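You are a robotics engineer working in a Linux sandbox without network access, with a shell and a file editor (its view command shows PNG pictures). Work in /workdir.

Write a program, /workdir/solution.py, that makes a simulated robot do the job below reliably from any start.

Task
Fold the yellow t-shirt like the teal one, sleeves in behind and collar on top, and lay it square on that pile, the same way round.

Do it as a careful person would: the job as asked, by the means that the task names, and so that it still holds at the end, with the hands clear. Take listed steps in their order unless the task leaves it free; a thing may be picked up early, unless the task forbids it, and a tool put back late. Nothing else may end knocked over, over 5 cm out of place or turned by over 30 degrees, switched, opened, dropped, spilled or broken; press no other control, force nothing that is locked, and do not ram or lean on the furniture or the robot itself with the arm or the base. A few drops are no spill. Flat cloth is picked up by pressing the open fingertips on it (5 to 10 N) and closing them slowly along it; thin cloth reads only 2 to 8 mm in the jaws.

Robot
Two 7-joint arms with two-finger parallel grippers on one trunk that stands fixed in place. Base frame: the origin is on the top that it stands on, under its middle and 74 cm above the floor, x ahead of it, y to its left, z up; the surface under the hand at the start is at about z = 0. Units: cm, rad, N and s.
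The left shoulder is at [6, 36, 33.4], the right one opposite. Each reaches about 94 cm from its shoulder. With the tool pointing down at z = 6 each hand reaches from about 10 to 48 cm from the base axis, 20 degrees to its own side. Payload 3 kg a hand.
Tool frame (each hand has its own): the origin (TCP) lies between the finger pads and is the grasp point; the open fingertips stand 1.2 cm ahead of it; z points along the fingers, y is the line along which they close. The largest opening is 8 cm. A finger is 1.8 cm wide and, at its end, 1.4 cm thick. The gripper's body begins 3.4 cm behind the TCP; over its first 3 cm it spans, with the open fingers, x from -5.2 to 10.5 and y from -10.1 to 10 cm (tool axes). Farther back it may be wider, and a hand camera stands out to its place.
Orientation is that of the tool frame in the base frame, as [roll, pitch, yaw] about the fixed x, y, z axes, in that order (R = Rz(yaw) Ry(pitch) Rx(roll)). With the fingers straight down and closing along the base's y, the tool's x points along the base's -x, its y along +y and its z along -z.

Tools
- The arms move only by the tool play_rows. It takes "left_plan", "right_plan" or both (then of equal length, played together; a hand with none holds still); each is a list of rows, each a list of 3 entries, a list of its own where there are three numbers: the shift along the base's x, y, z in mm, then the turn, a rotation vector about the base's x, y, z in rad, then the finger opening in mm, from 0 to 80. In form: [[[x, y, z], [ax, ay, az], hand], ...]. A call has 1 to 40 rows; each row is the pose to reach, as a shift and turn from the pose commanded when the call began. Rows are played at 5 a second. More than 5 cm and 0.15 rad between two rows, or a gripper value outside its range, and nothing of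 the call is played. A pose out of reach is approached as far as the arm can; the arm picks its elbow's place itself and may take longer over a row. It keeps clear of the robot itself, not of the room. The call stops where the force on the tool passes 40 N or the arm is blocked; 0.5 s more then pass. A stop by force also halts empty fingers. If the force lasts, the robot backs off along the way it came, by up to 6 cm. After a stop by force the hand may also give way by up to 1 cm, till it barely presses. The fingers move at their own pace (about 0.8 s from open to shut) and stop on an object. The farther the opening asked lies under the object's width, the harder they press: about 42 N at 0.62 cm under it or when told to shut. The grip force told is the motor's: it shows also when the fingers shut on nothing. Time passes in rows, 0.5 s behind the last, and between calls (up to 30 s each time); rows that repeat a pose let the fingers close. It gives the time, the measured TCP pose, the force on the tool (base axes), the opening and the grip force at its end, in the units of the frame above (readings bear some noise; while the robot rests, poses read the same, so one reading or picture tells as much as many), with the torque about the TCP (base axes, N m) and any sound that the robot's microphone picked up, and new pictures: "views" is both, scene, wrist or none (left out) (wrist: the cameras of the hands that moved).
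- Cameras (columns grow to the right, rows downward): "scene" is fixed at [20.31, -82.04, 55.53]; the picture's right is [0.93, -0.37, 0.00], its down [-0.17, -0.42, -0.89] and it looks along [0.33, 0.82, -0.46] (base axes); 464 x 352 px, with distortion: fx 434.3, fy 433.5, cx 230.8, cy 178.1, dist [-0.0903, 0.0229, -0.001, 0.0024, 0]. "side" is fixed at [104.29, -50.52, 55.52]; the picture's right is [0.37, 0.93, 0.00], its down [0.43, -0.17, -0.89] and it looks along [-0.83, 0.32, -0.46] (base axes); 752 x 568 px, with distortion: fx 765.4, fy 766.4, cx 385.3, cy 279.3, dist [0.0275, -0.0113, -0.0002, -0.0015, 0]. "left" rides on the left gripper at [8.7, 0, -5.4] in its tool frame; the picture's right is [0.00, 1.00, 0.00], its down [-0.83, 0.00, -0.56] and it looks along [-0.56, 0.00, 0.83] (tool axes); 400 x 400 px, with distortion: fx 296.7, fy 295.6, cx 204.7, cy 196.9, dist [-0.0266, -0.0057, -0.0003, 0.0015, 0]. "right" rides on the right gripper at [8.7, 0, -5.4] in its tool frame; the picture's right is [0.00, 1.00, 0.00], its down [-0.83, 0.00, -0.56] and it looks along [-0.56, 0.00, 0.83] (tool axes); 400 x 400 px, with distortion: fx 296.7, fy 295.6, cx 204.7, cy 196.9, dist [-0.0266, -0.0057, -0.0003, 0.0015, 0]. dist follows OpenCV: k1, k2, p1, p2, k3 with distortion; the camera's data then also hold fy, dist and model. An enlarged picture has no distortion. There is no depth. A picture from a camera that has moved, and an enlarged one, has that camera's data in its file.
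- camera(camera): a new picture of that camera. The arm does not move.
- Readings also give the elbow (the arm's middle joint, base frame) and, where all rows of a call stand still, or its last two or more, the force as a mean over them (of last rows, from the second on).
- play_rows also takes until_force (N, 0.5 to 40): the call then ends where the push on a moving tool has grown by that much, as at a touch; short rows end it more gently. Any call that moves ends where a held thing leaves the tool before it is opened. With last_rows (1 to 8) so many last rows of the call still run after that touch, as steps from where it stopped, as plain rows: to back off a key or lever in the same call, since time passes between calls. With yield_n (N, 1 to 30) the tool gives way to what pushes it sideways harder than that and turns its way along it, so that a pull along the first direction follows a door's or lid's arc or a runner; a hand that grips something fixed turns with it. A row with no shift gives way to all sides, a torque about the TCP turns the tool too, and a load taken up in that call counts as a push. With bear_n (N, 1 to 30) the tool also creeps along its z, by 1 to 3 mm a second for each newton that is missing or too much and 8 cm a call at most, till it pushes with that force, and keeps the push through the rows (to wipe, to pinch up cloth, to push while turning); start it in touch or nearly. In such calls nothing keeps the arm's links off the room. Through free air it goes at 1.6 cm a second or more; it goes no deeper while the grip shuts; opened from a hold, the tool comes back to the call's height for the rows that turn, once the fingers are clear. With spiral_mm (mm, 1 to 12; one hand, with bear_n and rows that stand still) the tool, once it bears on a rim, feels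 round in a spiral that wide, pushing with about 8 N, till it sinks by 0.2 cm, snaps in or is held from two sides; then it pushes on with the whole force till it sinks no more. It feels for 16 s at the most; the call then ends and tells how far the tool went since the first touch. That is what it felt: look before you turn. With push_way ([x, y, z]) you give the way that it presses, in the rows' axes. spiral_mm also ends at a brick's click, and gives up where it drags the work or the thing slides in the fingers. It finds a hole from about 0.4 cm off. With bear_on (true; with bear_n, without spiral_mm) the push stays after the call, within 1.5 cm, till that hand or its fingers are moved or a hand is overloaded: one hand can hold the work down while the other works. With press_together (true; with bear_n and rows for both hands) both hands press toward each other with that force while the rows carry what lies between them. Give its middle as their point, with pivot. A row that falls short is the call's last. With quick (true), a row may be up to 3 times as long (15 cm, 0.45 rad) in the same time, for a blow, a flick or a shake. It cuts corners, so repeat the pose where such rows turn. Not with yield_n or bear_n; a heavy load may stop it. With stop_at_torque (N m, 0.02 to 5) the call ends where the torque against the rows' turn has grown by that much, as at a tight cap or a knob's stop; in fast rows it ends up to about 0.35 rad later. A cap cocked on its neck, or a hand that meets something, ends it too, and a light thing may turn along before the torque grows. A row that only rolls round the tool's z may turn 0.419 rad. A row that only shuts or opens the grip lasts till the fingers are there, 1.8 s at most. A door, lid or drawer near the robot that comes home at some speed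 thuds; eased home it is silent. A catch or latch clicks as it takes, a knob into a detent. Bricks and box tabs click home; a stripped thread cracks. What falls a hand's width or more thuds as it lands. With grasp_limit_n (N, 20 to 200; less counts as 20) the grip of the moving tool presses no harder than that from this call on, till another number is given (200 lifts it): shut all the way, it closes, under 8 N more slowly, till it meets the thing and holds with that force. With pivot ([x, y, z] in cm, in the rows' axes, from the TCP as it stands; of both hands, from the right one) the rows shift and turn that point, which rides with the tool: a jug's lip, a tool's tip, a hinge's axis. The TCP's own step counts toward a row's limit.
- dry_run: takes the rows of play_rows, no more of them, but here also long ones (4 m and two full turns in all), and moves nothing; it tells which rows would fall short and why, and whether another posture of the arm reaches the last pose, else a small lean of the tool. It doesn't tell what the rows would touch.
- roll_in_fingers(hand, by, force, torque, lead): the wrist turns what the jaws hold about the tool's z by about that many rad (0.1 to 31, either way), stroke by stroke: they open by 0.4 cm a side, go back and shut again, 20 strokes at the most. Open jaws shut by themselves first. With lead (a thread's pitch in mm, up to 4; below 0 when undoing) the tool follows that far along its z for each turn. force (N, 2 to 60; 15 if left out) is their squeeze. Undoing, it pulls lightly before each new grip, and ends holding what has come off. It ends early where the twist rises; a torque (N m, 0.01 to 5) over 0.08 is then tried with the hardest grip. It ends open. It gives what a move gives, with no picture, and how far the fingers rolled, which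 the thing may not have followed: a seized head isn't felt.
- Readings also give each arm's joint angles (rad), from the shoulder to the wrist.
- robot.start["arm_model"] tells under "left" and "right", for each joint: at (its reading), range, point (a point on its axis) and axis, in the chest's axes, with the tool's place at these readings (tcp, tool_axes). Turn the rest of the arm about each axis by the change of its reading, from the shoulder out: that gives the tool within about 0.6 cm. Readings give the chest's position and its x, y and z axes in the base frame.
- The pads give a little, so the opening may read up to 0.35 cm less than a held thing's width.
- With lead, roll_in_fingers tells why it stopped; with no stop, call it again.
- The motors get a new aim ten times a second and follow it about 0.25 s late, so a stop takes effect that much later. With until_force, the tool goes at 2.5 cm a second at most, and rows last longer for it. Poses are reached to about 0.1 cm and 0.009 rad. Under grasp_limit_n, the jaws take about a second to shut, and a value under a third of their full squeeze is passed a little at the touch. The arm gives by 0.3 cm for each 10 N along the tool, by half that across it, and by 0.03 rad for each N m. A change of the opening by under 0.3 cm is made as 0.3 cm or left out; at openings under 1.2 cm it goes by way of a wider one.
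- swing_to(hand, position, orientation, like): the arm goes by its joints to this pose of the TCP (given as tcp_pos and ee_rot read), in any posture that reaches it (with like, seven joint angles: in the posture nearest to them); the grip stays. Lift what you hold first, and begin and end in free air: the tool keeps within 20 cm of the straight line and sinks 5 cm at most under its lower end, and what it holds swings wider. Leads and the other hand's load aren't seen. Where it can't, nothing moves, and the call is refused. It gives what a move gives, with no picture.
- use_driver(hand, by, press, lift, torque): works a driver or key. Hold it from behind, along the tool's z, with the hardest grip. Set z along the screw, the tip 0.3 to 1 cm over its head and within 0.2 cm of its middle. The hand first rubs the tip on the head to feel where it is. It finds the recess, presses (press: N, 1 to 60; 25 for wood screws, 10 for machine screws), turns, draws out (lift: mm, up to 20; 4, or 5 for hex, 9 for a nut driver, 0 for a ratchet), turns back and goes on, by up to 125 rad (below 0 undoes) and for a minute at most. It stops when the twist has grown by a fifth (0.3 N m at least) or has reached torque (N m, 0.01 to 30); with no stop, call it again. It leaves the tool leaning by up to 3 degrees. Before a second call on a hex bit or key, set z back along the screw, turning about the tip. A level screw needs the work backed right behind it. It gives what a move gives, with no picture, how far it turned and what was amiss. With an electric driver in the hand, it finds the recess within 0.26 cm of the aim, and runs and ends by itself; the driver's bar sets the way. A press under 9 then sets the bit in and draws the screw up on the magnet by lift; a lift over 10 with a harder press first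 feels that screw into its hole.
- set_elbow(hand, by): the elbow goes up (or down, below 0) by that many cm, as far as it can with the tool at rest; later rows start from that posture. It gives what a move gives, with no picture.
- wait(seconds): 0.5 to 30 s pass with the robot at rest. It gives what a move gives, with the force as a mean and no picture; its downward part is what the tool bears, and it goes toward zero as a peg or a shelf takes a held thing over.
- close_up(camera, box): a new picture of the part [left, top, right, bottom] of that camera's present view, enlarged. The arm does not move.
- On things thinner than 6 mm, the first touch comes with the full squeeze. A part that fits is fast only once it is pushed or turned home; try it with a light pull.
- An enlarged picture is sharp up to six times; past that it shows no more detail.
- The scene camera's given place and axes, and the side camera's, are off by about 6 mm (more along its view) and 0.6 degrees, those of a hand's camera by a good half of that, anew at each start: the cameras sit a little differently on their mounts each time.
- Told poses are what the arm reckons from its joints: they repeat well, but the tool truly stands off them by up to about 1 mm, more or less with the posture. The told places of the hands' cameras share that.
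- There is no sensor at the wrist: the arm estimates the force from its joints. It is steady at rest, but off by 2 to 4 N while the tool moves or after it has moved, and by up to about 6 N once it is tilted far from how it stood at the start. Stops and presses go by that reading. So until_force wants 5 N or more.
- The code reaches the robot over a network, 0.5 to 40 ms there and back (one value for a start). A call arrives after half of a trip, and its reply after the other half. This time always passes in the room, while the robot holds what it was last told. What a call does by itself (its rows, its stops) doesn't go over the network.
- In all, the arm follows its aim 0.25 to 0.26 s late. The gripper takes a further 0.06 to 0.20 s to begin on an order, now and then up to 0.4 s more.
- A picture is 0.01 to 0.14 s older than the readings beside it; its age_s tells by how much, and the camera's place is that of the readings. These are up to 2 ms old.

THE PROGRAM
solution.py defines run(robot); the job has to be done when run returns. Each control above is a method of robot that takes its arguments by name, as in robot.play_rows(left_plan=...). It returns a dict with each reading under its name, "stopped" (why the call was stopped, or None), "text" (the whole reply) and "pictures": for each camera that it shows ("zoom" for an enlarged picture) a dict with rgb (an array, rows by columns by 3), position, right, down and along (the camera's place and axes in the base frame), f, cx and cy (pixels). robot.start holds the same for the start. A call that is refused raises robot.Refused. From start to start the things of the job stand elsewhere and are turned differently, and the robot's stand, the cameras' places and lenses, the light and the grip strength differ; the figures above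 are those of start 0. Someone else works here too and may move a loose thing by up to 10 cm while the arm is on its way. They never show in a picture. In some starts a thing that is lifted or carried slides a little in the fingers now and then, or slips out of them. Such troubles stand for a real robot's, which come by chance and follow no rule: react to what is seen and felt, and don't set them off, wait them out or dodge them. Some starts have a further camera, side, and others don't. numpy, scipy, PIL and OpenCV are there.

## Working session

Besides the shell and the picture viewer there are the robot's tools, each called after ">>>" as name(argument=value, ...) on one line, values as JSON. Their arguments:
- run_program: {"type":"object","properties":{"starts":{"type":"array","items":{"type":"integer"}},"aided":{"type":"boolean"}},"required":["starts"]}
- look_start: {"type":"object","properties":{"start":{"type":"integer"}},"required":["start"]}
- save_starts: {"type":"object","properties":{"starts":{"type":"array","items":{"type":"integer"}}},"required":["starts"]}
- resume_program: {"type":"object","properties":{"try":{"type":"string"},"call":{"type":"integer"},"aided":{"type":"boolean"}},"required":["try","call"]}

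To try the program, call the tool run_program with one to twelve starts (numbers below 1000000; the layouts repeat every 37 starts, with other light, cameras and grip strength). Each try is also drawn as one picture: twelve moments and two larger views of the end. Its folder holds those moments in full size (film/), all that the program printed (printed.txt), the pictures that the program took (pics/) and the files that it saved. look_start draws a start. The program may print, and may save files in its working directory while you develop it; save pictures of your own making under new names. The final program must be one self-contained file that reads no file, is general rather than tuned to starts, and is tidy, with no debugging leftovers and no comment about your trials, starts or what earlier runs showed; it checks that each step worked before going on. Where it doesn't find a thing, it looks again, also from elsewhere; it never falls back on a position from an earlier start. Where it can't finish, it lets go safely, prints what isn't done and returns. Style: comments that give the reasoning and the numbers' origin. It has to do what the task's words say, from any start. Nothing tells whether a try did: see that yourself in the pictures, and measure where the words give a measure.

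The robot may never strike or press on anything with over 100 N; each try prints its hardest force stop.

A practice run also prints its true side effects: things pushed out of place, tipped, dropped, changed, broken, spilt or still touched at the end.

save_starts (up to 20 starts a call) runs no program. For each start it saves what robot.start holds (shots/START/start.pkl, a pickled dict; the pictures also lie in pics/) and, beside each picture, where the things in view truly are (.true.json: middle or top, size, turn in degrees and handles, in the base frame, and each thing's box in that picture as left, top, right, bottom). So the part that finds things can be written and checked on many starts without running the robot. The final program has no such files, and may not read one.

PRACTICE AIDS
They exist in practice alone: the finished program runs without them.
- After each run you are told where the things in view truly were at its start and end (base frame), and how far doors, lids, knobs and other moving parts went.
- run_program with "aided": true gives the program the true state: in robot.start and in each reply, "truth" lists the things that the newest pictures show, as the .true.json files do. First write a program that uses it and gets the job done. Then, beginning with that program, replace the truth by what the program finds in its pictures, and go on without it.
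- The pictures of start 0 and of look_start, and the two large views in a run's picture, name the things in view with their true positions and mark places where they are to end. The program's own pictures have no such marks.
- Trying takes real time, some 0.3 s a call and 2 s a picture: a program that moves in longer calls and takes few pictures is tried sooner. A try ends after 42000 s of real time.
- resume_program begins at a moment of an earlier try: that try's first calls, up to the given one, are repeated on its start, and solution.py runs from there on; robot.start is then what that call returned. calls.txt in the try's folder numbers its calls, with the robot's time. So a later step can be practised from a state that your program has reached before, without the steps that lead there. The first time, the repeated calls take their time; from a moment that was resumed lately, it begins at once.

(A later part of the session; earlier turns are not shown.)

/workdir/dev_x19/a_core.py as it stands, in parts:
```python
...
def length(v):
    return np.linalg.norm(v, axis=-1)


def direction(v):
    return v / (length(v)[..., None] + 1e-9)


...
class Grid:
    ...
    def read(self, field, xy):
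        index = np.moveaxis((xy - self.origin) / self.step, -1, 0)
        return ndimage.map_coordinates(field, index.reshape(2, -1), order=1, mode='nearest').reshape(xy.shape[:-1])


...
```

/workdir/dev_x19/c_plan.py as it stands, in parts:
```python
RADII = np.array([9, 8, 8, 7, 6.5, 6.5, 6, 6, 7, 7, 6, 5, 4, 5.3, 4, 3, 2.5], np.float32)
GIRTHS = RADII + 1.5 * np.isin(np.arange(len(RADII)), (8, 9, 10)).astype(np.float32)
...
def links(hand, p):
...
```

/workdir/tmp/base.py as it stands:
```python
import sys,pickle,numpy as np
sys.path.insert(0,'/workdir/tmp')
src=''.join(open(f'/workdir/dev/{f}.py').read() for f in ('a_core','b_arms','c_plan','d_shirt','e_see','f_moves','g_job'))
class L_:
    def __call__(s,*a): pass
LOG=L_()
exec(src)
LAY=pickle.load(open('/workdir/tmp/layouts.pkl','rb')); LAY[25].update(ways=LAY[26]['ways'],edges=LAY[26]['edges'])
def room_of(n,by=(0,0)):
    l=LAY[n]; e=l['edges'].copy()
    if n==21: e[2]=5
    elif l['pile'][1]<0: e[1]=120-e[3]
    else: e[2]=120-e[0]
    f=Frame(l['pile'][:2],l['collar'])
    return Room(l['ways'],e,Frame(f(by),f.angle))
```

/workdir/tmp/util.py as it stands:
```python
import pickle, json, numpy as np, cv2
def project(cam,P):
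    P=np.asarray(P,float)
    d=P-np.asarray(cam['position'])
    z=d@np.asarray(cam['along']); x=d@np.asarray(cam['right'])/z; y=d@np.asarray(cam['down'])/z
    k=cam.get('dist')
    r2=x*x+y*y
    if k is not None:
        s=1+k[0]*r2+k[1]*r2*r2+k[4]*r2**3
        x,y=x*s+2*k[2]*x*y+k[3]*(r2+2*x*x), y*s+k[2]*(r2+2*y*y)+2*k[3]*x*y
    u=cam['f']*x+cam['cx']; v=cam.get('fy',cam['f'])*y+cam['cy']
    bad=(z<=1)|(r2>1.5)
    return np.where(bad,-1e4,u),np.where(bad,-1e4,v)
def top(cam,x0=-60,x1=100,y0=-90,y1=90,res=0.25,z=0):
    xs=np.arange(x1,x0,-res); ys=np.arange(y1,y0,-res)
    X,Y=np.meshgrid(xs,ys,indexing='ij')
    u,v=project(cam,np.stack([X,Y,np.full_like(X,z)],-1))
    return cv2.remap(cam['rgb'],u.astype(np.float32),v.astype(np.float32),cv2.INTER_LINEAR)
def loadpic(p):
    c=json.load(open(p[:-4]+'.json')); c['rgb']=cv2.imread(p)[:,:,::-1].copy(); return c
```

View /workdir/runs/031_start275/film.png

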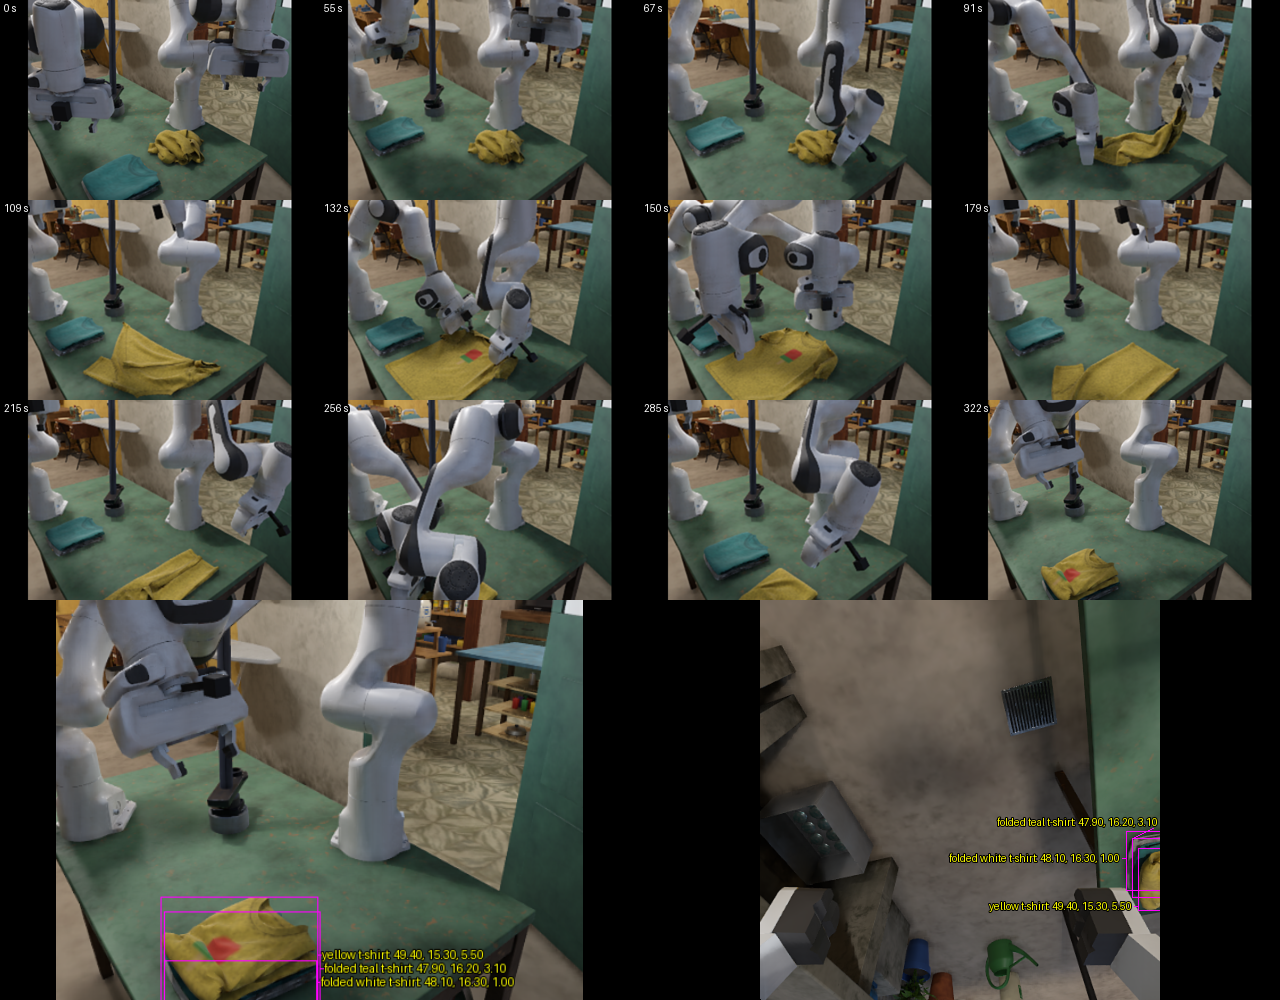

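```bash
cd /workdir && cat > tmp/t121.py <<'E'
import sys,re,ast,glob,numpy as np
sys.path.insert(0,'/workdir/tmp')
from base import *
pos,neg=[],[]
for f in sorted(glob.glob('runs/02[4-9]_*/log.txt')+glob.glob('runs/03*/log.txt')):
    L=open(f).read().split('\n')
    for i,l in enumerate(L):
        m=re.match(r'm\d+ .* l:(\[.*?\]).* e(\d+) q(\[.*?\]) r:(\[.*?\]).* e(\d+) q(\[.*?\])',l)
        if not m: continue
        try: P=[np.r_[ast.literal_eval(m[k]),0] for k in (1,4)]
        except: continue
        if len(P[0])!=7 or max(int(m[2]),int(m[5]))>3: continue
        if 'near the other' in l or 'leant' in L[i+1]:
            if 'row 1 ' not in l: pos.append((P,f[5:17]+' '+l.split()[0]))
        elif 'stopped' not in l: neg.append((P,f[5:17]+' '+l.split()[0]))
print(len(pos),len(neg))
def sph(h,P):
    return links(h,P)[0]
def table(items):
    A=sph('left',np.array([p[0][0] for p in items])); B=sph('right',np.array([p[0][1] for p in items])); return A,B
Ap,Bp=table(pos); An,Bn=table(neg)
def gap(A,B,dl,dr,w=np.array([0,0,0,0,0,0,0,0.5,1,1,0,0,0,0,0,0,0.]),G=RADII):
    out=[]
    for S,d in ((A,dl),(B,dr)):
        o=direction((S[:,9]-S[:,2])*[1,1,0]); lat=np.c_[-o[:,1],o[:,0],0*o[:,0]]
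        out.append(S+d*w[:,None]*lat[:,None])
    D=length(out[0][:,:,None]-out[1][:,None])-G[:,None]-G
    return D.min((1,2)),np.array(np.unravel_index(D.reshape(len(D),-1).argmin(1),D.shape[1:])).T
g,k=gap(Ap,Bp,0,0,G=GIRTHS)
for p,a,b in zip(pos,g,k): print(p[1],a.round(1),b,p[0][0][:6].tolist(),p[0][1][:6].tolist())
gn,kn=gap(An,Bn,0,0,G=GIRTHS); print('neg',np.percentile(gn,[0,0.5,1,2,5,10]).round(1))
for dl in (-6,-3,0,3,6):
  for dr in (-6,-3,0,3,6):
    g=gap(Ap,Bp,dl,dr)[0]; gn=gap(An,Bn,dl,dr)[0]
    print(dl,dr,'pos',np.sort(g).round(0),'rank',np.mean([(gn<x).mean() for x in g]).round(3))
E
python tmp/t121.py
```

```text
14 1802
024_start38/ m36 -0.8 [ 8 10] [43.0, 45.6, 6.5, -2.4, 0.0, -0.0] [25.5, 31.0, 6.9, 0.7, 0.0, 0.0]
027_start50/ m261 4.1 [ 8 10] [39.1, 51.5, 14.8, -2.3, -0.2, -0.2] [30.4, 30.3, 15.1, 0.9, -0.0, -0.0]
027_start50/ m266 3.5 [ 8 10] [39.4, 48.0, 12.0, -2.3, -0.2, -0.2] [27.9, 31.8, 12.3, 0.9, 0.1, 0.1]
027_start50/ m271 4.4 [ 8 10] [39.2, 47.4, 14.2, -2.3, -0.2, -0.2] [28.8, 29.7, 14.4, 0.9, 0.1, 0.1]
027_start50/ m276 4.2 [ 8 10] [39.2, 47.6, 13.7, -2.3, -0.2, -0.2] [28.8, 30.1, 14.0, 0.9, 0.1, 0.1]
027_start50/ m281 5.6 [ 8 10] [39.1, 52.4, 16.4, -2.3, -0.2, -0.2] [31.0, 29.0, 16.8, 0.9, -0.0, -0.0]
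027_start50/ m286 4.3 [ 8 10] [39.2, 47.5, 14.0, -2.3, -0.2, -0.2] [29.0, 29.8, 14.4, 0.9, 0.1, 0.1]
029_start64/ m57 4.3 [10 10] [62.7, -10.9, 3.7, -2.2, -0.0, -0.0] [52.6, -23.8, 3.8, 0.9, 0.1, 0.1]
029_start71/ m123 8.7 [ 8 10] [36.6, 59.7, 16.9, -2.3, -0.2, -0.2] [33.9, 35.4, 17.4, 1.3, 0.0, 0.2]
031_start267 m127 6.6 [ 1 14] [38.8, 50.1, 14.5, -2.3, -0.2, -0.2] [29.7, 30.4, 14.9, 0.8, 0.1, 0.2]
031_start267 m132 6.7 [ 1 14] [38.7, 50.1, 14.7, -2.3, -0.2, -0.2] [30.1, 30.1, 15.0, 0.9, 0.1, 0.2]
031_start275 m65 7.2 [ 1 14] [40.3, 52.6, 14.5, -2.4, -0.2, -0.2] [31.9, 33.6, 14.4, 1.3, 0.1, 0.3]
031_start275 m70 4.5 [ 1 14] [39.4, 50.3, 11.8, -2.4, -0.2, -0.2] [29.2, 34.5, 11.4, 1.3, 0.1, 0.3]
031_start309 m67 5.3 [ 1 14] [39.7, 46.9, 13.5, -2.3, -0.2, -0.2] [28.4, 30.2, 13.8, 0.8, 0.1, 0.2]
neg [-3.7 -1.4 -0.9  0.2  1.5  2.3]
-6 -6 pos [-1.  3.  3.  3.  3.  3.  3.  4.  4.  5.  6.  6.  7.  7.] rank 0.244
-6 -3 pos [-1.  3.  3.  3.  3.  3.  3.  4.  4.  5.  6.  6.  7.  7.] rank 0.239
-6 0 pos [-1.  3.  3.  3.  3.  3.  3.  4.  4.  5.  6.  6.  7.  7.] rank 0.239
-6 3 pos [-1.  3.  3.  3.  3.  3.  3.  4.  4.  5.  6.  6.  7.  7.] rank 0.263
-6 6 pos [-1.  2.  3.  3.  3.  3.  3.  4.  4.  5.  6.  6.  6.  7.] rank 0.323
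-3 -6 pos [0. 4. 4. 5. 5. 5. 5. 5. 6. 6. 7. 7. 7. 9.] rank 0.266
-3 -3 pos [0. 4. 4. 5. 5. 5. 5. 5. 6. 6. 7. 7. 7. 9.] rank 0.264
-3 0 pos [0. 4. 4. 5. 5. 5. 5. 5. 6. 6. 7. 7. 7. 9.] rank 0.268
-3 3 pos [0. 4. 4. 5. 5. 5. 5. 5. 6. 6. 7. 7. 7. 9.] rank 0.294
-3 6 pos [0. 2. 4. 4. 4. 4. 5. 5. 6. 6. 6. 6. 6. 7.] rank 0.297
0 -6 pos [ 2.  4.  4.  5.  5.  5.  5.  7.  7.  7.  7.  7.  8. 10.] rank 0.266
0 -3 pos [ 2.  4.  4.  5.  5.  5.  5.  7.  7.  7.  7.  7.  8. 10.] rank 0.265
0 0 pos [ 2.  4.  4.  5.  5.  5.  5.  7.  7.  7.  7.  7.  8. 10.] rank 0.27
0 3 pos [ 2.  4.  4.  5.  5.  5.  5.  7.  7.  7.  7.  7.  8. 10.] rank 0.292
0 6 pos [2. 2. 4. 4. 4. 4. 5. 5. 6. 6. 6. 6. 7. 7.] rank 0.261
3 -6 pos [ 3.  4.  4.  5.  5.  5.  5.  7.  7.  7.  7.  7.  8. 10.] rank 0.254
3 -3 pos [ 3.  4.  4.  5.  5.  5.  5.  7.  7.  7.  7.  7.  8. 10.] rank 0.255
3 0 pos [ 3.  4.  4.  5.  5.  5.  5.  7.  7.  7.  7.  7.  8. 10.] rank 0.261
3 3 pos [ 3.  4.  4.  5.  5.  5.  5.  7.  7.  7.  7.  7.  8. 10.] rank 0.284
3 6 pos [2. 2. 4. 4. 4. 4. 5. 5. 6. 6. 6. 6. 7. 7.] rank 0.249
6 -6 pos [ 3.  4.  4.  5.  5.  5.  5.  7.  7.  7.  7.  7.  8. 10.] rank 0.25
6 -3 pos [ 3.  4.  4.  5.  5.  5.  5.  7.  7.  7.  7.  7.  8. 10.] rank 0.251
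6 0 pos [ 3.  4.  4.  5.  5.  5.  5.  7.  7.  7.  7.  7.  8. 10.] rank 0.258
6 3 pos [ 3.  4.  4.  5.  5.  5.  5.  7.  7.  7.  7.  7.  8. 10.] rank 0.281
6 6 pos [2. 2. 4. 4. 4. 4. 5. 5. 6. 6. 6. 6. 7. 7.] rank 0.247
```

```bash
cd /workdir && python - <<'E'
s=open('tmp/t121.py').read()
s=s[:s.index('def gap(')]+'''
def gap(A,B,dl,dr,ds,G=RADII):
    out=[]
    for S,d in ((A,dl),(B,dr)):
        o=direction((S[:,9]-S[:,2])*[1,1,0]); lat=np.c_[-o[:,1],o[:,0],0*o[:,0]]
        out.append(np.concatenate([S,np.stack([S[:,2]+ds*lat,S[:,2]-ds*lat,S[:,9]+d*lat,S[:,8]+d*lat],1)],1))
    G=np.r_[G,6.5,6.5,5.5,4.5]
    D=length(out[0][:,:,None]-out[1][:,None])-G[:,None]-G
    return D.min((1,2)),np.array(np.unravel_index(D.reshape(len(D),-1).argmin(1),D.shape[1:])).T
for dl,dr,ds in [(a,b,c) for c in (0,6.5) for a in (-8,0,8) for b in (-8,0,8)]:
    g,k=gap(Ap,Bp,dl,dr,ds); gn,kn=gap(An,Bn,dl,dr,ds)
    print(dl,dr,ds,'pos',g.round(0),'rank',np.mean([(gn<x).mean() for x in g]).round(3),'neg',np.percentile(gn,[0,0.5,1,2,5,10]).round(1))
g,k=gap(Ap,Bp,-8,8,6.5); print(k.tolist()); gn,kn=gap(An,Bn,-8,8,6.5)
for i in np.argsort(gn)[:25]: print(neg[i][1],gn[i].round(1),kn[i],neg[i][0][0][:6].tolist(),neg[i][0][1][:6].tolist())
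'''
open('tmp/t122.py','w').write(s)
E
python tmp/t122.py
```

```text
14 1802
-8 -8 0 pos [0. 4. 4. 5. 5. 5. 4. 3. 8. 7. 7. 7. 4. 5.] rank 0.298 neg [-5.  -3.9 -2.  -0.9  0.5  1.9]
-8 0 0 pos [0. 4. 4. 5. 5. 5. 4. 3. 8. 7. 7. 7. 4. 5.] rank 0.289 neg [-2.5 -1.3 -1.2 -0.4  0.7  2. ]
-8 8 0 pos [0. 4. 2. 4. 4. 5. 4. 3. 6. 5. 6. 6. 4. 5.] rank 0.363 neg [-2.5 -1.7 -1.3 -0.9  0.1  1.1]
0 -8 0 pos [ 2.  7.  4.  5.  5.  8.  5.  7. 10.  7.  7.  7.  4.  5.] rank 0.274 neg [-1.5 -0.4  0.8  1.8  2.6  3.5]
0 0 0 pos [ 2.  7.  4.  5.  5.  8.  5.  7. 10.  7.  7.  7.  4.  5.] rank 0.27 neg [-0.9  1.1  1.6  1.9  2.7  3.5]
0 8 0 pos [2. 4. 2. 4. 4. 6. 4. 7. 6. 5. 6. 6. 4. 5.] rank 0.244 neg [-1.9 -1.3 -0.6  0.2  1.4  2.6]
8 -8 0 pos [ 2.  7.  4.  5.  5.  8.  5.  7. 10.  7.  7.  7.  4.  5.] rank 0.274 neg [-1.5 -0.4  0.5  1.8  2.6  3.5]
8 0 0 pos [ 2.  7.  4.  5.  5.  8.  5.  7. 10.  7.  7.  7.  4.  5.] rank 0.271 neg [-0.9  0.5  1.4  1.9  2.7  3.5]
8 8 0 pos [2. 4. 2. 4. 4. 6. 4. 7. 6. 5. 6. 6. 4. 5.] rank 0.245 neg [-4.  -1.3 -0.6  0.1  1.4  2.6]
-8 -8 6.5 pos [0. 4. 4. 5. 5. 5. 4. 3. 8. 6. 7. 7. 4. 5.] rank 0.305 neg [-5.  -3.9 -2.6 -1.3  0.3  1.6]
-8 0 6.5 pos [0. 4. 4. 5. 5. 5. 4. 3. 8. 6. 7. 7. 4. 5.] rank 0.296 neg [-2.9 -2.1 -1.3 -0.7  0.6  1.9]
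-8 8 6.5 pos [-1.  0. -2. -1. -1.  2. -1.  3.  2.  1.  1.  1. -0.  0.] rank 0.084 neg [-3.  -2.4 -1.9 -1.3  0.   0.9]
0 -8 6.5 pos [2. 7. 4. 5. 5. 8. 5. 7. 8. 6. 7. 7. 4. 5.] rank 0.267 neg [-1.5 -0.5  0.5  1.4  2.5  3.2]
0 0 6.5 pos [2. 7. 4. 5. 5. 8. 5. 7. 8. 6. 7. 7. 4. 5.] rank 0.264 neg [-0.9  0.2  1.3  1.8  2.6  3.3]
0 8 6.5 pos [-1.  0. -2. -1. -1.  2. -1.  7.  2.  1.  1.  1. -0.  0.] rank 0.059 neg [-3.  -1.4 -0.8  0.   1.2  2.4]
8 -8 6.5 pos [2. 7. 4. 5. 5. 8. 5. 7. 8. 6. 7. 7. 4. 5.] rank 0.268 neg [-1.5 -0.5  0.3  1.3  2.5  3.2]
8 0 6.5 pos [2. 7. 4. 5. 5. 8. 5. 7. 8. 6. 7. 7. 4. 5.] rank 0.265 neg [-0.9 -0.   1.1  1.8  2.6  3.3]
8 8 6.5 pos [-1.  0. -2. -1. -1.  2. -1.  7.  2.  1.  1.  1. -0.  0.] rank 0.06 neg [-4.  -1.5 -0.8 -0.   1.1  2.3]
[[18, 19], [18, 19], [18, 19], [18, 19], [18, 19], [18, 19], [18, 19], [19, 19], [18, 19], [18, 19], [18, 19], [18, 19], [18, 19], [18, 19]]
030_start223 m38 -3.0 [18 19] [45.4, 47.6, 14.3, -2.4, -0.2, -0.2] [25.5, 30.9, 14.7, 0.7, 0.0, 0.0]
027_start67/ m85 -2.9 [19 17] [25.1, -37.2, 7.5, -0.6, 0.0, -0.1] [38.1, -50.4, 8.8, 2.5, -0.3, 0.1]
027_start67/ m84 -2.9 [19 17] [25.1, -37.2, 7.5, -0.6, 0.0, -0.1] [37.6, -50.1, 7.0, 2.5, -0.3, 0.1]
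027_start67/ m86 -2.9 [19 17] [25.1, -37.2, 7.5, -0.6, 0.0, -0.1] [38.4, -50.4, 9.8, 2.5, -0.3, 0.1]
031_start275 m80 -2.8 [18 19] [39.2, 50.5, 10.0, -1.9, -0.1, -0.3] [28.0, 36.1, 10.4, 1.3, 0.1, 0.2]
027_start67/ m83 -2.7 [19 17] [25.2, -37.1, 7.5, -0.6, 0.0, -0.1] [38.5, -48.9, 7.0, 2.5, -0.3, 0.1]
027_start67/ m82 -2.6 [19 17] [25.2, -37.1, 7.5, -0.6, 0.0, -0.1] [39.3, -47.8, 7.0, 2.5, -0.3, 0.1]
027_start67/ m81 -2.6 [19 17] [25.2, -37.1, 7.5, -0.6, 0.0, -0.1] [39.3, -47.7, 7.0, 2.5, -0.3, 0.1]
031_start275 m104 -2.5 [19 10] [52.7, 32.9, 1.9, -2.2, -0.2, -0.2] [43.6, 21.6, 1.9, 0.9, 0.0, 0.0]
027_start47/ m130 -2.4 [19 10] [65.9, 25.4, 6.1, -2.1, 0.0, -0.0] [57.7, 12.0, 5.8, 1.0, 0.1, 0.1]
027_start47/ m129 -2.3 [19 10] [65.9, 25.4, 6.3, -2.1, 0.0, 0.0] [57.7, 11.9, 6.4, 1.0, 0.1, 0.1]
031_start309 m92 -2.1 [19 10] [53.4, 31.9, 2.3, -2.3, -0.2, -0.2] [43.7, 20.6, 2.1, 0.9, 0.0, -0.0]
027_start59/ m91 -2.1 [19 17] [21.8, -37.4, 9.8, -0.2, -0.3, 0.0] [34.8, -49.3, 9.2, 2.4, -0.5, 0.2]
024_start45/ m60 -2.0 [18 19] [40.2, 50.3, 10.2, -2.3, -0.2, -0.2] [27.8, 34.3, 10.4, 0.9, 0.0, 0.1]
031_start309 m93 -2.0 [19 10] [53.5, 32.1, 1.9, -2.3, -0.2, -0.2] [43.7, 20.7, 2.0, 0.9, -0.0, 0.0]
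027_start59/ m89 -2.0 [20 17] [21.7, -37.4, 9.8, -0.2, -0.3, 0.1] [34.8, -49.3, 9.2, 2.4, -0.5, 0.2]
024_start42/ m77 -1.9 [10 19] [16.7, 10.0, 1.8, -0.4, -0.3, 0.2] [38.5, 12.5, 1.6, 3.2, -0.2, -0.0]
024_start42/ m76 -1.9 [10 19] [16.8, 10.0, 1.8, -0.4, -0.3, 0.2] [38.6, 12.4, 1.8, 3.2, -0.2, -0.0]
027_start50/ m76 -1.9 [19 10] [62.4, 6.2, 1.6, -2.6, -0.1, -0.1] [46.8, -2.4, 1.6, 0.5, 0.0, 0.0]
029_start83/ m81 -1.8 [19 17] [27.6, -37.5, 17.1, -0.7, 0.1, -0.5] [42.9, -56.6, 18.6, 2.4, -0.2, 0.2]
027_start50/ m75 -1.7 [19 10] [62.3, 6.3, 1.8, -2.6, -0.1, -0.1] [46.8, -2.6, 1.8, 0.5, 0.0, 0.0]
027_start54/ m66 -1.7 [10 19] [12.8, -3.8, 10.6, -0.2, -0.0, -0.0] [25.6, -16.0, 9.4, 2.4, -0.3, -0.3]
027_start54/ m67 -1.7 [10 19] [12.8, -3.8, 10.6, -0.2, -0.0, 0.0] [25.1, -16.6, 8.4, 2.4, -0.3, -0.3]
027_start54/ m68 -1.7 [10 19] [12.8, -3.8, 10.6, -0.2, -0.0, 0.0] [25.1, -16.6, 8.4, 2.4, -0.3, -0.3]
029_start71/ m148 -1.6 [19 10] [64.2, 26.2, 1.6, -2.2, -0.2, -0.2] [54.7, 14.6, 1.9, 0.9, -0.0, 0.0]
```

```bash
cd /workdir && HALF=36 python tmp/watch.py 'LOOK open' 6 270 runs/031_start{267,282,293,280,260,275,309,269}
```

```text
(no output)
```

View /workdir/tmp/a.png

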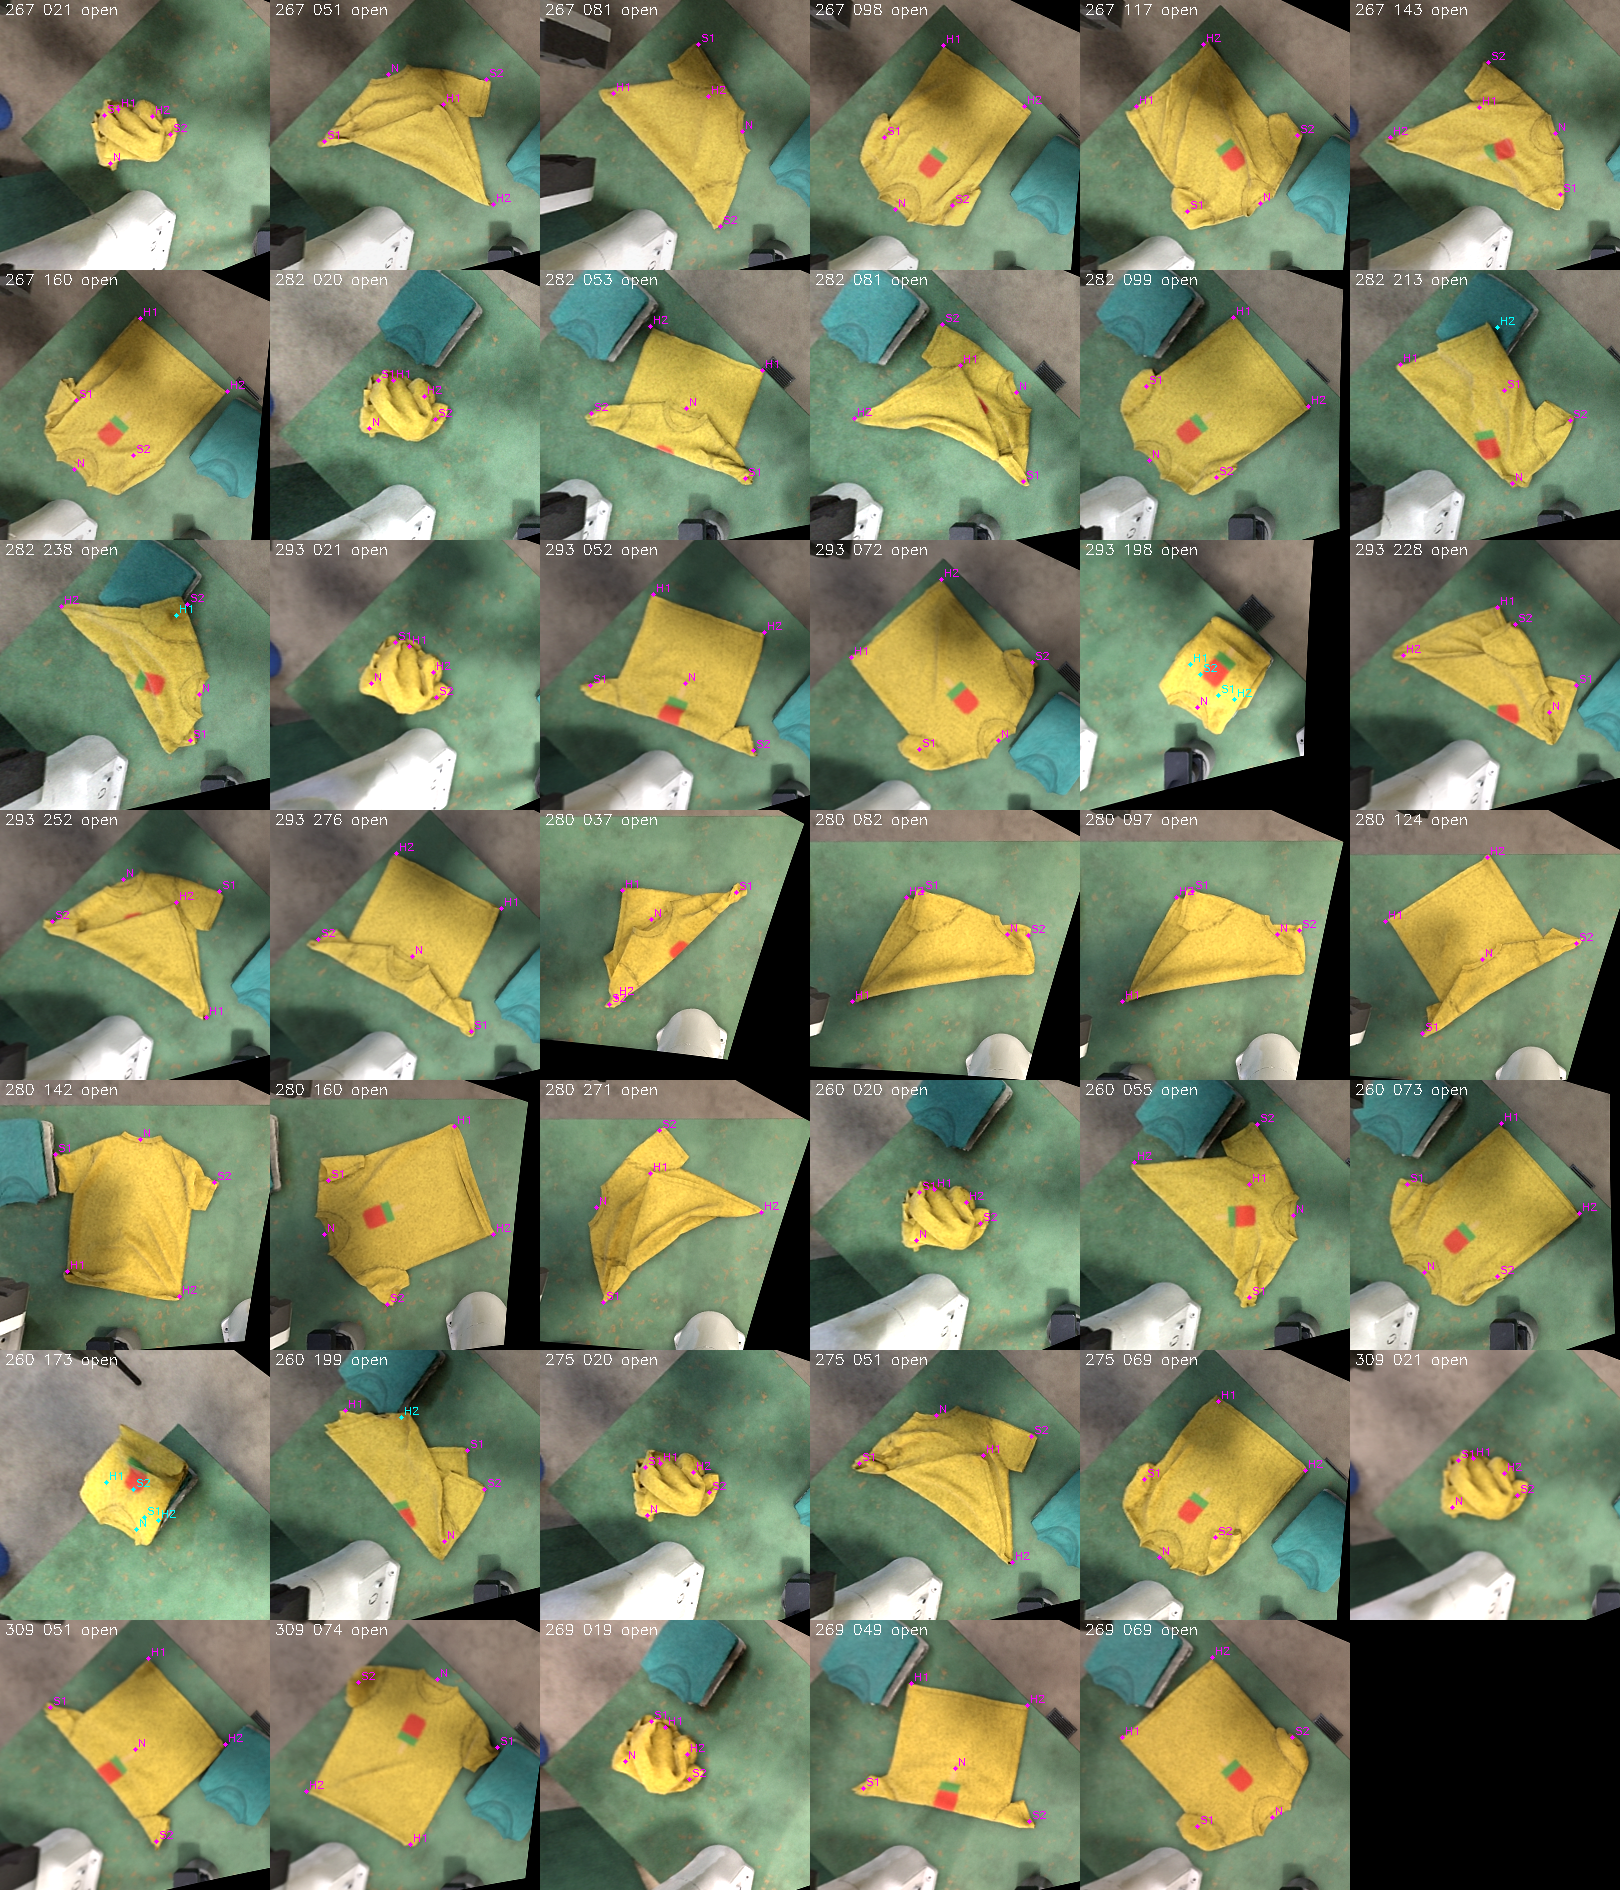

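```bash
cd /workdir && g(){ awk -v p="PICS $2" '$0 ~ "^LOOK open " p {k=1} k&&/^m[0-9]/{exit} k' runs/031_start$1/log.txt | grep -v 'TEAL\|TRUTH\|NoWay\|sites\| pile ' | cut -c1-220; }; g 267 051; g 267 098; g 267 117; g 272 080; g 293 252; g 264 107; g 264 168; g 264 284; g 264 302; g 272 179; g 272 196; g 282 053;  awk '/^LOOK open PICS 098/{p=1} /^LOOK open PICS 117/{p=0} p' runs/031_start267/log.txt | grep -E '^m|plan|stretch|END' | sed -E 's/ e[0-9]+ q\[[^]]*\]//g; s/real=[0-9]+ //' | cut -c1-220
```

```text
LOOK open PICS 051
area 899 print 0.0
tops [(0.18, 1), (0.53, -1)] corners [(0.7, [46.8, 5.2]), (1.32, [31.1, 50.1]), (1.45, [14.9, 6.7])]
  shoulders [array([11.]), array([], dtype=float64)] up False
CONE [45.83, 6.93] cuff -1
LOOK open PICS 098
area 1247 print 33.81
tops [] corners [(0.26, [46.8, -4.3]), (0.41, [64.4, 18.9]), (0.68, [16.5, 14.2])]
   flat? [46.79, -4.25] 0.3 -7.27 -1.43 -0.41
   flat? [46.79, -4.25] 0.42 2.71 1.02 -0.03
   flat? [46.79, -4.25] 0.44 3.1 0.23 -0.04
   flat? [64.42, 18.91] 0.41 0.44 1.41 0.0
   flat? [64.42, 18.91] 0.43 1.63 1.16 -0.04
   flat? [64.42, 18.91] 0.44 1.24 -0.16 -0.06
   flat? [16.48, 14.21] 0.3 5.99 0.41 -0.33
   flat? [16.48, 14.21] 0.3 6.0 0.03 -0.34
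   flat? [16.48, 14.21] 0.35 7.95 -0.55 -0.38
  limit hem 10.27 2.15
LOOK open PICS 117
area 1304 print 36.5
tops [] corners [(0.3, [65.6, 21.9]), (0.38, [46.1, 43.9]), (1.13, [15.6, 27.3]), (1.2, [40.0, -4.1])]
   flat? [65.59, 21.92] 0.44 -0.64 0.27 0.01
   flat? [65.59, 21.92] 0.46 -2.45 -0.18 -0.12
   flat? [65.59, 21.92] 0.68 2.74 -0.92 0.14
   flat? [46.1, 43.91] 0.46 2.11 -1.91 -0.04
   flat? [46.1, 43.91] 0.47 0.09 -1.76 0.06
   flat? [46.1, 43.91] 0.52 0.3 -2.74 0.04
CONE [63.65, 22.08] hem 0
LOOK open PICS 080
area 871 print 0.0
tops [(0.35, -1), (0.54, 1)] corners [(0.74, [56.8, 9.9]), (1.27, [46.9, 39.7]), (1.5, [9.8, 12.3])]
  shoulders [array([], dtype=float64), array([-11.])] up False
CONE [54.2, 9.65] lobe 2 0
LOOK open PICS 252
area 868 print 2.12
tops [(0.36, 1)] corners [(0.69, [45.0, 7.8]), (1.27, [35.9, 55.0]), (2.22, [12.9, 13.2])]
  shoulders [array([11.]), array([], dtype=float64)] up True
CONE [44.6, 9.42] cuff 1
LOOK open PICS 107
area 1312 print 35.69
tops [(0.3, -1)] corners [(0.25, [38.3, 36.9]), (0.72, [36.5, -11.9]), (0.84, [7.7, 17.7]), (1.0, [56.6, 13.6])]
   flat? [38.29, 36.86] 0.37 -3.39 0.06 0.26
   flat? [38.29, 36.86] 0.37 -3.39 0.06 0.26
   flat? [38.29, 36.86] 0.45 4.46 0.52 -0.0
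CONE [36.09, -9.92] cuff -1
LOOK open PICS 168
area 1293 print 33.12
tops [] corners [(0.77, [14.1, 18.3]), (0.85, [32.9, -4.5]), (1.49, [60.0, 5.8])]
   flat? [14.1, 18.25] 0.31 -1.63 -2.38 0.0
   flat? [14.1, 18.25] 0.33 4.98 -2.89 0.07
   flat? [14.1, 18.25] 0.36 0.74 -2.34 0.04
CONE [15.77, 18.11] hem 0
LOOK open PICS 284
area 1366 print 0.0
tops [] corners [(0.26, [4.8, 13.4]), (0.28, [18.8, -14.6]), (0.78, [30.4, 36.8]), (1.56, [48.7, -1.7])]
  limit hem 10.36 2.23
LOOK open PICS 302
area 1436 print 36.62
END capped
LOOK open PICS 179
area 1353 print 39.19
tops [(0.33, 1)] corners [(0.3, [27.7, 32.7]), (0.31, [4.0, 13.3]), (0.75, [54.9, 11.3]), (0.75, [20.1, -16.8])]
   flat? [27.69, 32.75] 0.17 3.68 -0.38 0.01
   flat? [27.69, 32.75] 0.17 3.81 -0.7 0.02
   flat? [27.69, 32.75] 0.31 -6.74 -1.83 -0.37
   flat? [3.98, 13.35] 0.17 -0.05 0.01 -0.03
  side 1.0 flaw 0.18 chord 37.38 inside 1.17
   flat? [54.94, 11.27] 0.32 5.83 -5.58 0.76
   flat? [54.94, 11.27] 0.33 5.57 -5.24 0.75
   flat? [54.94, 11.27] 0.7 -4.64 -3.3 -0.85
   flat? [54.94, 11.27] 0.31 0.97 1.17 -0.37
   flat? [54.94, 11.27] 0.36 4.4 -0.44 -0.37
   flat? [54.94, 11.27] 0.36 1.33 -0.09 -0.37
  shoulders [array([11.]), array([-11.])] up True
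  limit shoulders 11.06 2.75
LOOK open PICS 196
area 1332 print 38.0
END capped
LOOK open PICS 053
area 1010 print 0.0
tops [] corners [(0.37, [41.9, -14.2]), (0.37, [53.8, 15.8]), (1.91, [29.3, 32.7]), (2.36, [13.3, -9.8])]
CONE [52.05, 15.07] hem 0
m60 t=191.7 rows=swing l:[62.6, 18.6, 18.5, -2.2, -0.0, -0.0] F[-1.9, 0.0, -2.1] w7.98  
m61 t=193.6 rows=swing r:[44.6, -6.0, 18.5, 0.9, -0.0, -0.0] F[0.0, 1.0, 0.0] w7.98  
plan cost 2.15 extra 1.71 tries 0 swings 1
m62 t=194.6 rows=2 l:[62.6, 18.6, 10.5, -2.2, -0.0, 0.0] F[-1.7, 0.8, -2.3] w5.49 r:[46.4, -2.5, 10.5, 0.9, -0.0, -0.0] F[-0.4, 0.3, 0.9] w5.47  
m63 t=195.9 rows=4 l:[62.6, 18.7, 1.6, -2.2, -0.0, 0.0] F[-2.5, -1.4, 1.3] w2.99 r:[46.6, -2.5, 1.7, 0.9, 0.0, 0.0] F[-0.9, 0.6, 1.0] w2.99  
m64 t=202.1 rows=4 l:[62.6, 18.6, 1.5, -2.2, 0.0, -0.0] F[-2.3, 0.2, 6.7] w0.29 r:[46.5, -2.3, 1.5, 0.9, -0.0, 0.0] F[-0.5, -0.1, 8.9] w0.45 {'bear_n': 8, 'push_way': [0, 0, -1]} 
END LAY hem [36.77, 20.64] 220 drag 11
m65 t=207.4 rows=23 l:[3.5, 10.7, 46.6, -0.9, -0.1, -0.5] F[-1.5, -0.8, -1.0] w0.29 r:[20.4, -10.4, 46.6, 2.3, 0.0, -0.0] F[0.5, 0.4, 0.1] w0.37  
m66 t=208.9 rows=5 l:[2.0, 12.3, 47.0, -0.9, -0.0, -0.3] F[1.3, -3.6, -0.6] w0.29 r:[22.1, -12.2, 47.0, 2.3, 0.0, 0.0] F[-2.6, 4.5, 0.5] w0.35 {'until_force': 6} 
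stretch lacking 0.08
m67 t=213.0 rows=18 l:[42.8, 45.6, 2.7, -0.9, -0.0, 0.0] F[0.3, -3.2, 1.1] w0.29 r:[62.2, 22.0, 2.8, 2.3, 0.2, 0.2] F[-1.6, 2.7, 0.3] w0.35  
m68 t=214.2 rows=1 l:[42.8, 45.7, 2.7, -0.9, 0.0, 0.0] F[-0.9, -1.4, 0.7] w1.98 r:[62.3, 21.9, 2.7, 2.3, 0.2, 0.2] F[-1.0, 1.4, 0.2] w1.95  
m69 t=215.3 rows=3 l:[45.5, 47.9, 2.2, -0.9, -0.0, -0.0] F[0.1, -1.4, 0.3] w3.18 r:[64.9, 24.2, 2.3, 2.3, 0.2, 0.2] F[-0.9, 0.1, 2.0] w3.17  
m70 t=216.9 rows=3 l:[45.5, 48.0, 14.2, -0.9, -0.0, -0.0] F[-2.5, -0.3, -1.3] w7.95 r:[62.4, 21.7, 13.7, 2.3, 0.2, 0.2] F[-0.4, 0.2, 1.4] w8.0  
m71 t=219.2 rows=swing l:[34.6, 32.6, 48.6, -1.4, -0.0, 0.3] F[1.3, 0.3, -0.8] w7.95  
m72 t=222.1 rows=swing r:[34.2, -6.2, 50.4, 1.5, -0.0, -0.0] F[-0.5, 1.4, 0.2] w8.0  
```

```bash
cd /workdir && awk '/^LOOK open PICS 049/{p=1} /^LOOK open PICS 107/{p=0} p' runs/031_start264/log.txt | grep -E '^m|plan|stretch|END|dry|clash|refused' | sed -E 's/ q\[[^]]*\]//g; s/real=[0-9]+ //' | cut -c1-200 | head -70
```

```text
m29 t=106.3 rows=swing l:[42.2, 43.9, 18.5, -1.0, 0.0, -0.0] F[1.0, 1.9, 0.7] w8.01 e0  
m30 t=108.7 rows=swing r:[53.4, 18.0, 18.5, 2.1, 0.0, -0.0] F[-0.6, -0.1, 0.6] w8.01 e0  
   dry left stop 8 of 10 [8.8, 14.5, 6.5, -1.0, -0.1, 0.5] ['the arm would meet the other arm; short by 7.6 cm and 0.157 rad']
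   dry left stop 8 of 10 [8.8, 14.5, 6.5, -1.0, -0.1, 0.5] ['the arm would meet the other arm; short by 7.6 cm and 0.157 rad']
   dry left stop 8 of 10 [10.9, 14.5, 6.5, -1.0, -0.1, 0.5] ['the arm would meet the other arm; short by 7.8 cm and 0.14 rad']
   dry left stop 8 of 10 [11.6, 16.1, 8.8, -1.5, -0.1, 0.5] ['the arm would meet the other arm; short by 3.7 cm and 0.07 rad']
   dry left stop 8 of 10 [13.8, 18.2, 9.3, -1.0, -0.2, 0.5] ['the arm would meet the other arm; short by 1.4 cm and 0.035 rad']
   dry left stop 8 of 10 [13.6, 16.1, 8.8, -2.0, -0.2, 0.4] ['the arm would meet the other arm; short by 1.3 cm and 0.035 rad']
   dry left stop 8 of 10 [16.9, 15.4, 9.3, -0.9, -0.2, 0.4] ['the arm would meet the other arm; short by 5.5 cm and 0.087 rad']
   dry left stop 8 of 10 [13.6, 16.1, 8.8, -0.0, -0.1, 0.5] ['the arm would meet the other arm; short by 3.8 cm and 0.07 rad']
   dry left stop 8 of 10 [13.8, 18.2, 9.3, -1.0, -0.2, 0.5] ['the arm would meet the other arm; short by 1.4 cm and 0.035 rad']
   dry left stop 8 of 10 [11.6, 16.1, 8.8, -0.0, -0.1, 0.5] ['the arm would meet the other arm; short by 3.6 cm and 0.07 rad']
   dry left stop 8 of 10 [11.6, 16.1, 8.8, -2.0, -0.1, 0.5] ['the arm would meet the other arm; short by 3.7 cm and 0.07 rad']
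m31 t=110.5 rows=swing l:[44.2, 47.3, 18.5, -0.5, -0.0, 0.0] F[-0.6, 1.0, 0.9] w8.01 e0  
   dry left stop 8 of 10 [11.6, 16.1, 8.8, -0.5, -0.1, 0.5] ['the arm would meet the other arm; short by 3.7 cm and 0.07 rad']
   dry left stop 8 of 10 [13.8, 18.2, 9.3, -1.5, -0.2, 0.5] ['the arm would meet the other arm; short by 1.2 cm and 0.017 rad']
   dry left stop 8 of 10 [11.6, 16.1, 8.8, -0.0, -0.1, 0.5] ['the arm would meet the other arm; short by 3.7 cm and 0.07 rad']
   dry left stop 8 of 10 [19.1, 17.4, 12.1, -1.4, -0.2, 0.4] ['the arm would meet the other arm; short by 1.3 cm and 0.017 rad']
   dry left stop 8 of 10 [19.1, 17.4, 12.1, -0.4, -0.2, 0.4] ['the arm would meet the other arm; short by 1.3 cm and 0.017 rad']
m32 t=113.4 rows=swing l:[44.2, 47.3, 18.5, -2.0, -0.0, -0.0] F[-1.0, 0.3, 0.8] w8.01 e0  
m33 t=114.2 rows=swing r:[55.4, 14.6, 18.5, 2.1, -0.0, -0.0] F[-0.8, 1.8, 0.7] w8.01 e0  
   dry left stop 8 of 10 [11.6, 16.1, 8.8, -2.0, -0.1, 0.5] ['the arm would meet the other arm; short by 3.6 cm and 0.07 rad']
   dry left stop 9 of 10 [12.7, 12.2, 4.6, -0.9, -0.2, 0.3] ['the arm would meet the other arm; short by 0.9 cm and 0.017 rad']
   dry left stop 8 of 10 [19.1, 17.4, 12.1, -1.9, -0.2, 0.4] ['the arm would meet the other arm; short by 1.4 cm and 0.017 rad']
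m34 t=118.0 rows=swing l:[44.2, 40.4, 18.5, -0.0, -0.0, 0.0] F[-0.6, 1.1, 0.8] w8.01 e0  
m35 t=119.2 rows=swing r:[47.4, 14.6, 18.5, 2.1, 0.0, -0.0] F[0.6, -0.2, -0.4] w8.01 e1  
   dry left stop 8 of 10 [19.1, 17.4, 12.1, 0.1, -0.2, 0.4] ['the arm would meet the other arm; short by 1.3 cm and 0.017 rad']
m36 t=122.6 rows=swing l:[48.2, 40.4, 18.5, -2.0, 0.0, 0.0] F[-1.0, 0.7, 1.2] w8.01 e0  
m37 t=123.7 rows=swing r:[55.5, 14.5, 18.5, 2.1, -0.0, -0.0] F[-1.5, 0.6, 1.2] w8.01 e1  
   dry left stop 8 of 10 [18.1, 20.8, 13.5, -2.0, -0.3, 0.2] ['the arm would meet the other arm; short by 1.7 cm and 0.052 rad']
   dry left stop 9 of 10 [12.0, 11.4, 4.0, -0.9, -0.1, 0.5] ['the arm would meet the other arm; short by 3.9 cm and 0.157 rad']
m38 t=126.3 rows=swing l:[44.2, 47.3, 25.5, -0.5, 0.0, -0.0] F[-0.6, 1.0, 1.2] w8.01 e0  
m39 t=127.4 rows=swing r:[47.4, 21.5, 18.5, 2.1, 0.0, -0.0] F[1.3, -0.7, 1.6] w8.01 e0  
   dry left stop 8 of 10 [11.6, 16.1, 8.8, -0.5, -0.1, 0.5] ['the arm would meet the other arm; short by 3.6 cm and 0.07 rad']
m40 t=128.6 rows=swing l:[44.2, 40.4, 25.5, -1.0, 0.0, 0.0] F[-0.6, 1.7, 0.7] w8.01 e0  
m41 t=129.5 rows=swing r:[49.5, 18.0, 18.5, 2.1, -0.0, 0.0] F[-0.2, 1.4, 1.0] w8.01 e0  
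   dry left stop 8 of 10 [14.9, 15.4, 9.3, -0.9, -0.2, 0.5] ['the arm would meet the other arm; short by 3.6 cm and 0.07 rad']
   dry left stop 9 of 10 [12.6, 12.1, 4.6, -1.4, -0.1, 0.3] ['the arm would meet the other arm; short by 1.2 cm and 0.017 rad']
   dry left stop 8 of 10 [13.8, 18.2, 9.3, -1.0, -0.2, 0.5] ['the arm would meet the other arm; short by 1.1 cm and 0.017 rad']
plan cost 3.06 extra 1.79 tries 26 swings 7
m42 t=130.9 rows=4 l:[40.2, 40.4, 10.5, -0.5, -0.0, -0.0] F[0.5, 1.2, 1.1] w5.5 e0 r:[51.4, 21.5, 10.6, 2.1, -0.0, -0.0] F[0.2, 1.3, 2.1] w5.5 e0  
m43 t=132.3 rows=4 l:[40.2, 40.3, 1.7, -0.5, 0.0, 0.0] F[-0.8, 1.2, 1.2] w2.99 e0 r:[51.4, 21.4, 1.6, 2.1, -0.0, -0.0] F[-1.2, -1.2, 0.7] w2.99 e0  
m44 t=134.0 rows=4 l:[40.2, 40.3, 1.5, -0.5, 0.0, 0.0] F[-1.6, 0.5, 9.6] w0.22 e0 r:[51.5, 21.6, 1.5, 2.1, 0.0, 0.0] F[0.2, 0.8, 7.9] w0.22 e0 {'bear_n': 8, 'push_way': [0, 0, -1]} 
END LAY shoulders [30.47, 12.71] 220 drag 3
m45 t=137.1 rows=13 l:[42.8, 37.9, 43.7, -0.4, -0.0, -0.0] F[0.6, 1.1, 1.0] w0.22 e3 r:[57.1, 20.1, 43.6, 2.3, 0.2, 0.2] F[-1.5, 0.8, 0.8] w0.22 e1  
m46 t=141.0 rows=15 l:[12.7, 12.3, 4.7, -0.4, -0.1, 0.3] F[-0.6, -0.4, 0.8] w0.22 ERR1.3 e16 r:[26.4, -5.4, 4.0, 2.3, -0.2, 0.2] F[0.6, 1.2, 1.0] w0.22 e2  
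m47 t=141.9 rows=1 l:[12.1, 11.8, 4.1, -0.4, -0.1, 0.3] F[0.2, -1.1, 1.4] w0.22 ERR2.4 e17 r:[25.3, -6.5, 2.6, 2.3, -0.2, 0.2] F[0.1, 1.8, 1.9] w0.22 e3  
m48 t=143.4 rows=1 l:[12.2, 11.8, 4.1, -0.4, -0.1, 0.3] F[-0.7, 0.0, 1.4] w3.21 e17 r:[25.3, -6.5, 2.6, 2.3, -0.2, 0.2] F[1.1, 1.1, 1.4] w3.21 e3  
m49 t=145.1 rows=3 l:[12.9, 8.3, 15.6, -0.4, -0.1, 0.3] F[-0.4, 0.0, 0.1] w8.01 e20 r:[27.1, -8.8, 14.2, 2.3, -0.2, 0.2] F[-0.8, -0.3, -0.2] w8.01 e4  
m50 t=147.9 rows=swing l:[30.3, 27.4, 48.8, -1.6, -0.0, 0.2] F[-0.3, -0.3, 1.2] w8.01 e3  
m51 t=150.4 rows=swing r:[30.3, -11.1, 50.0, 1.6, -0.0, -0.1] F[-0.7, 1.6, 1.0] w8.01 e1  
```

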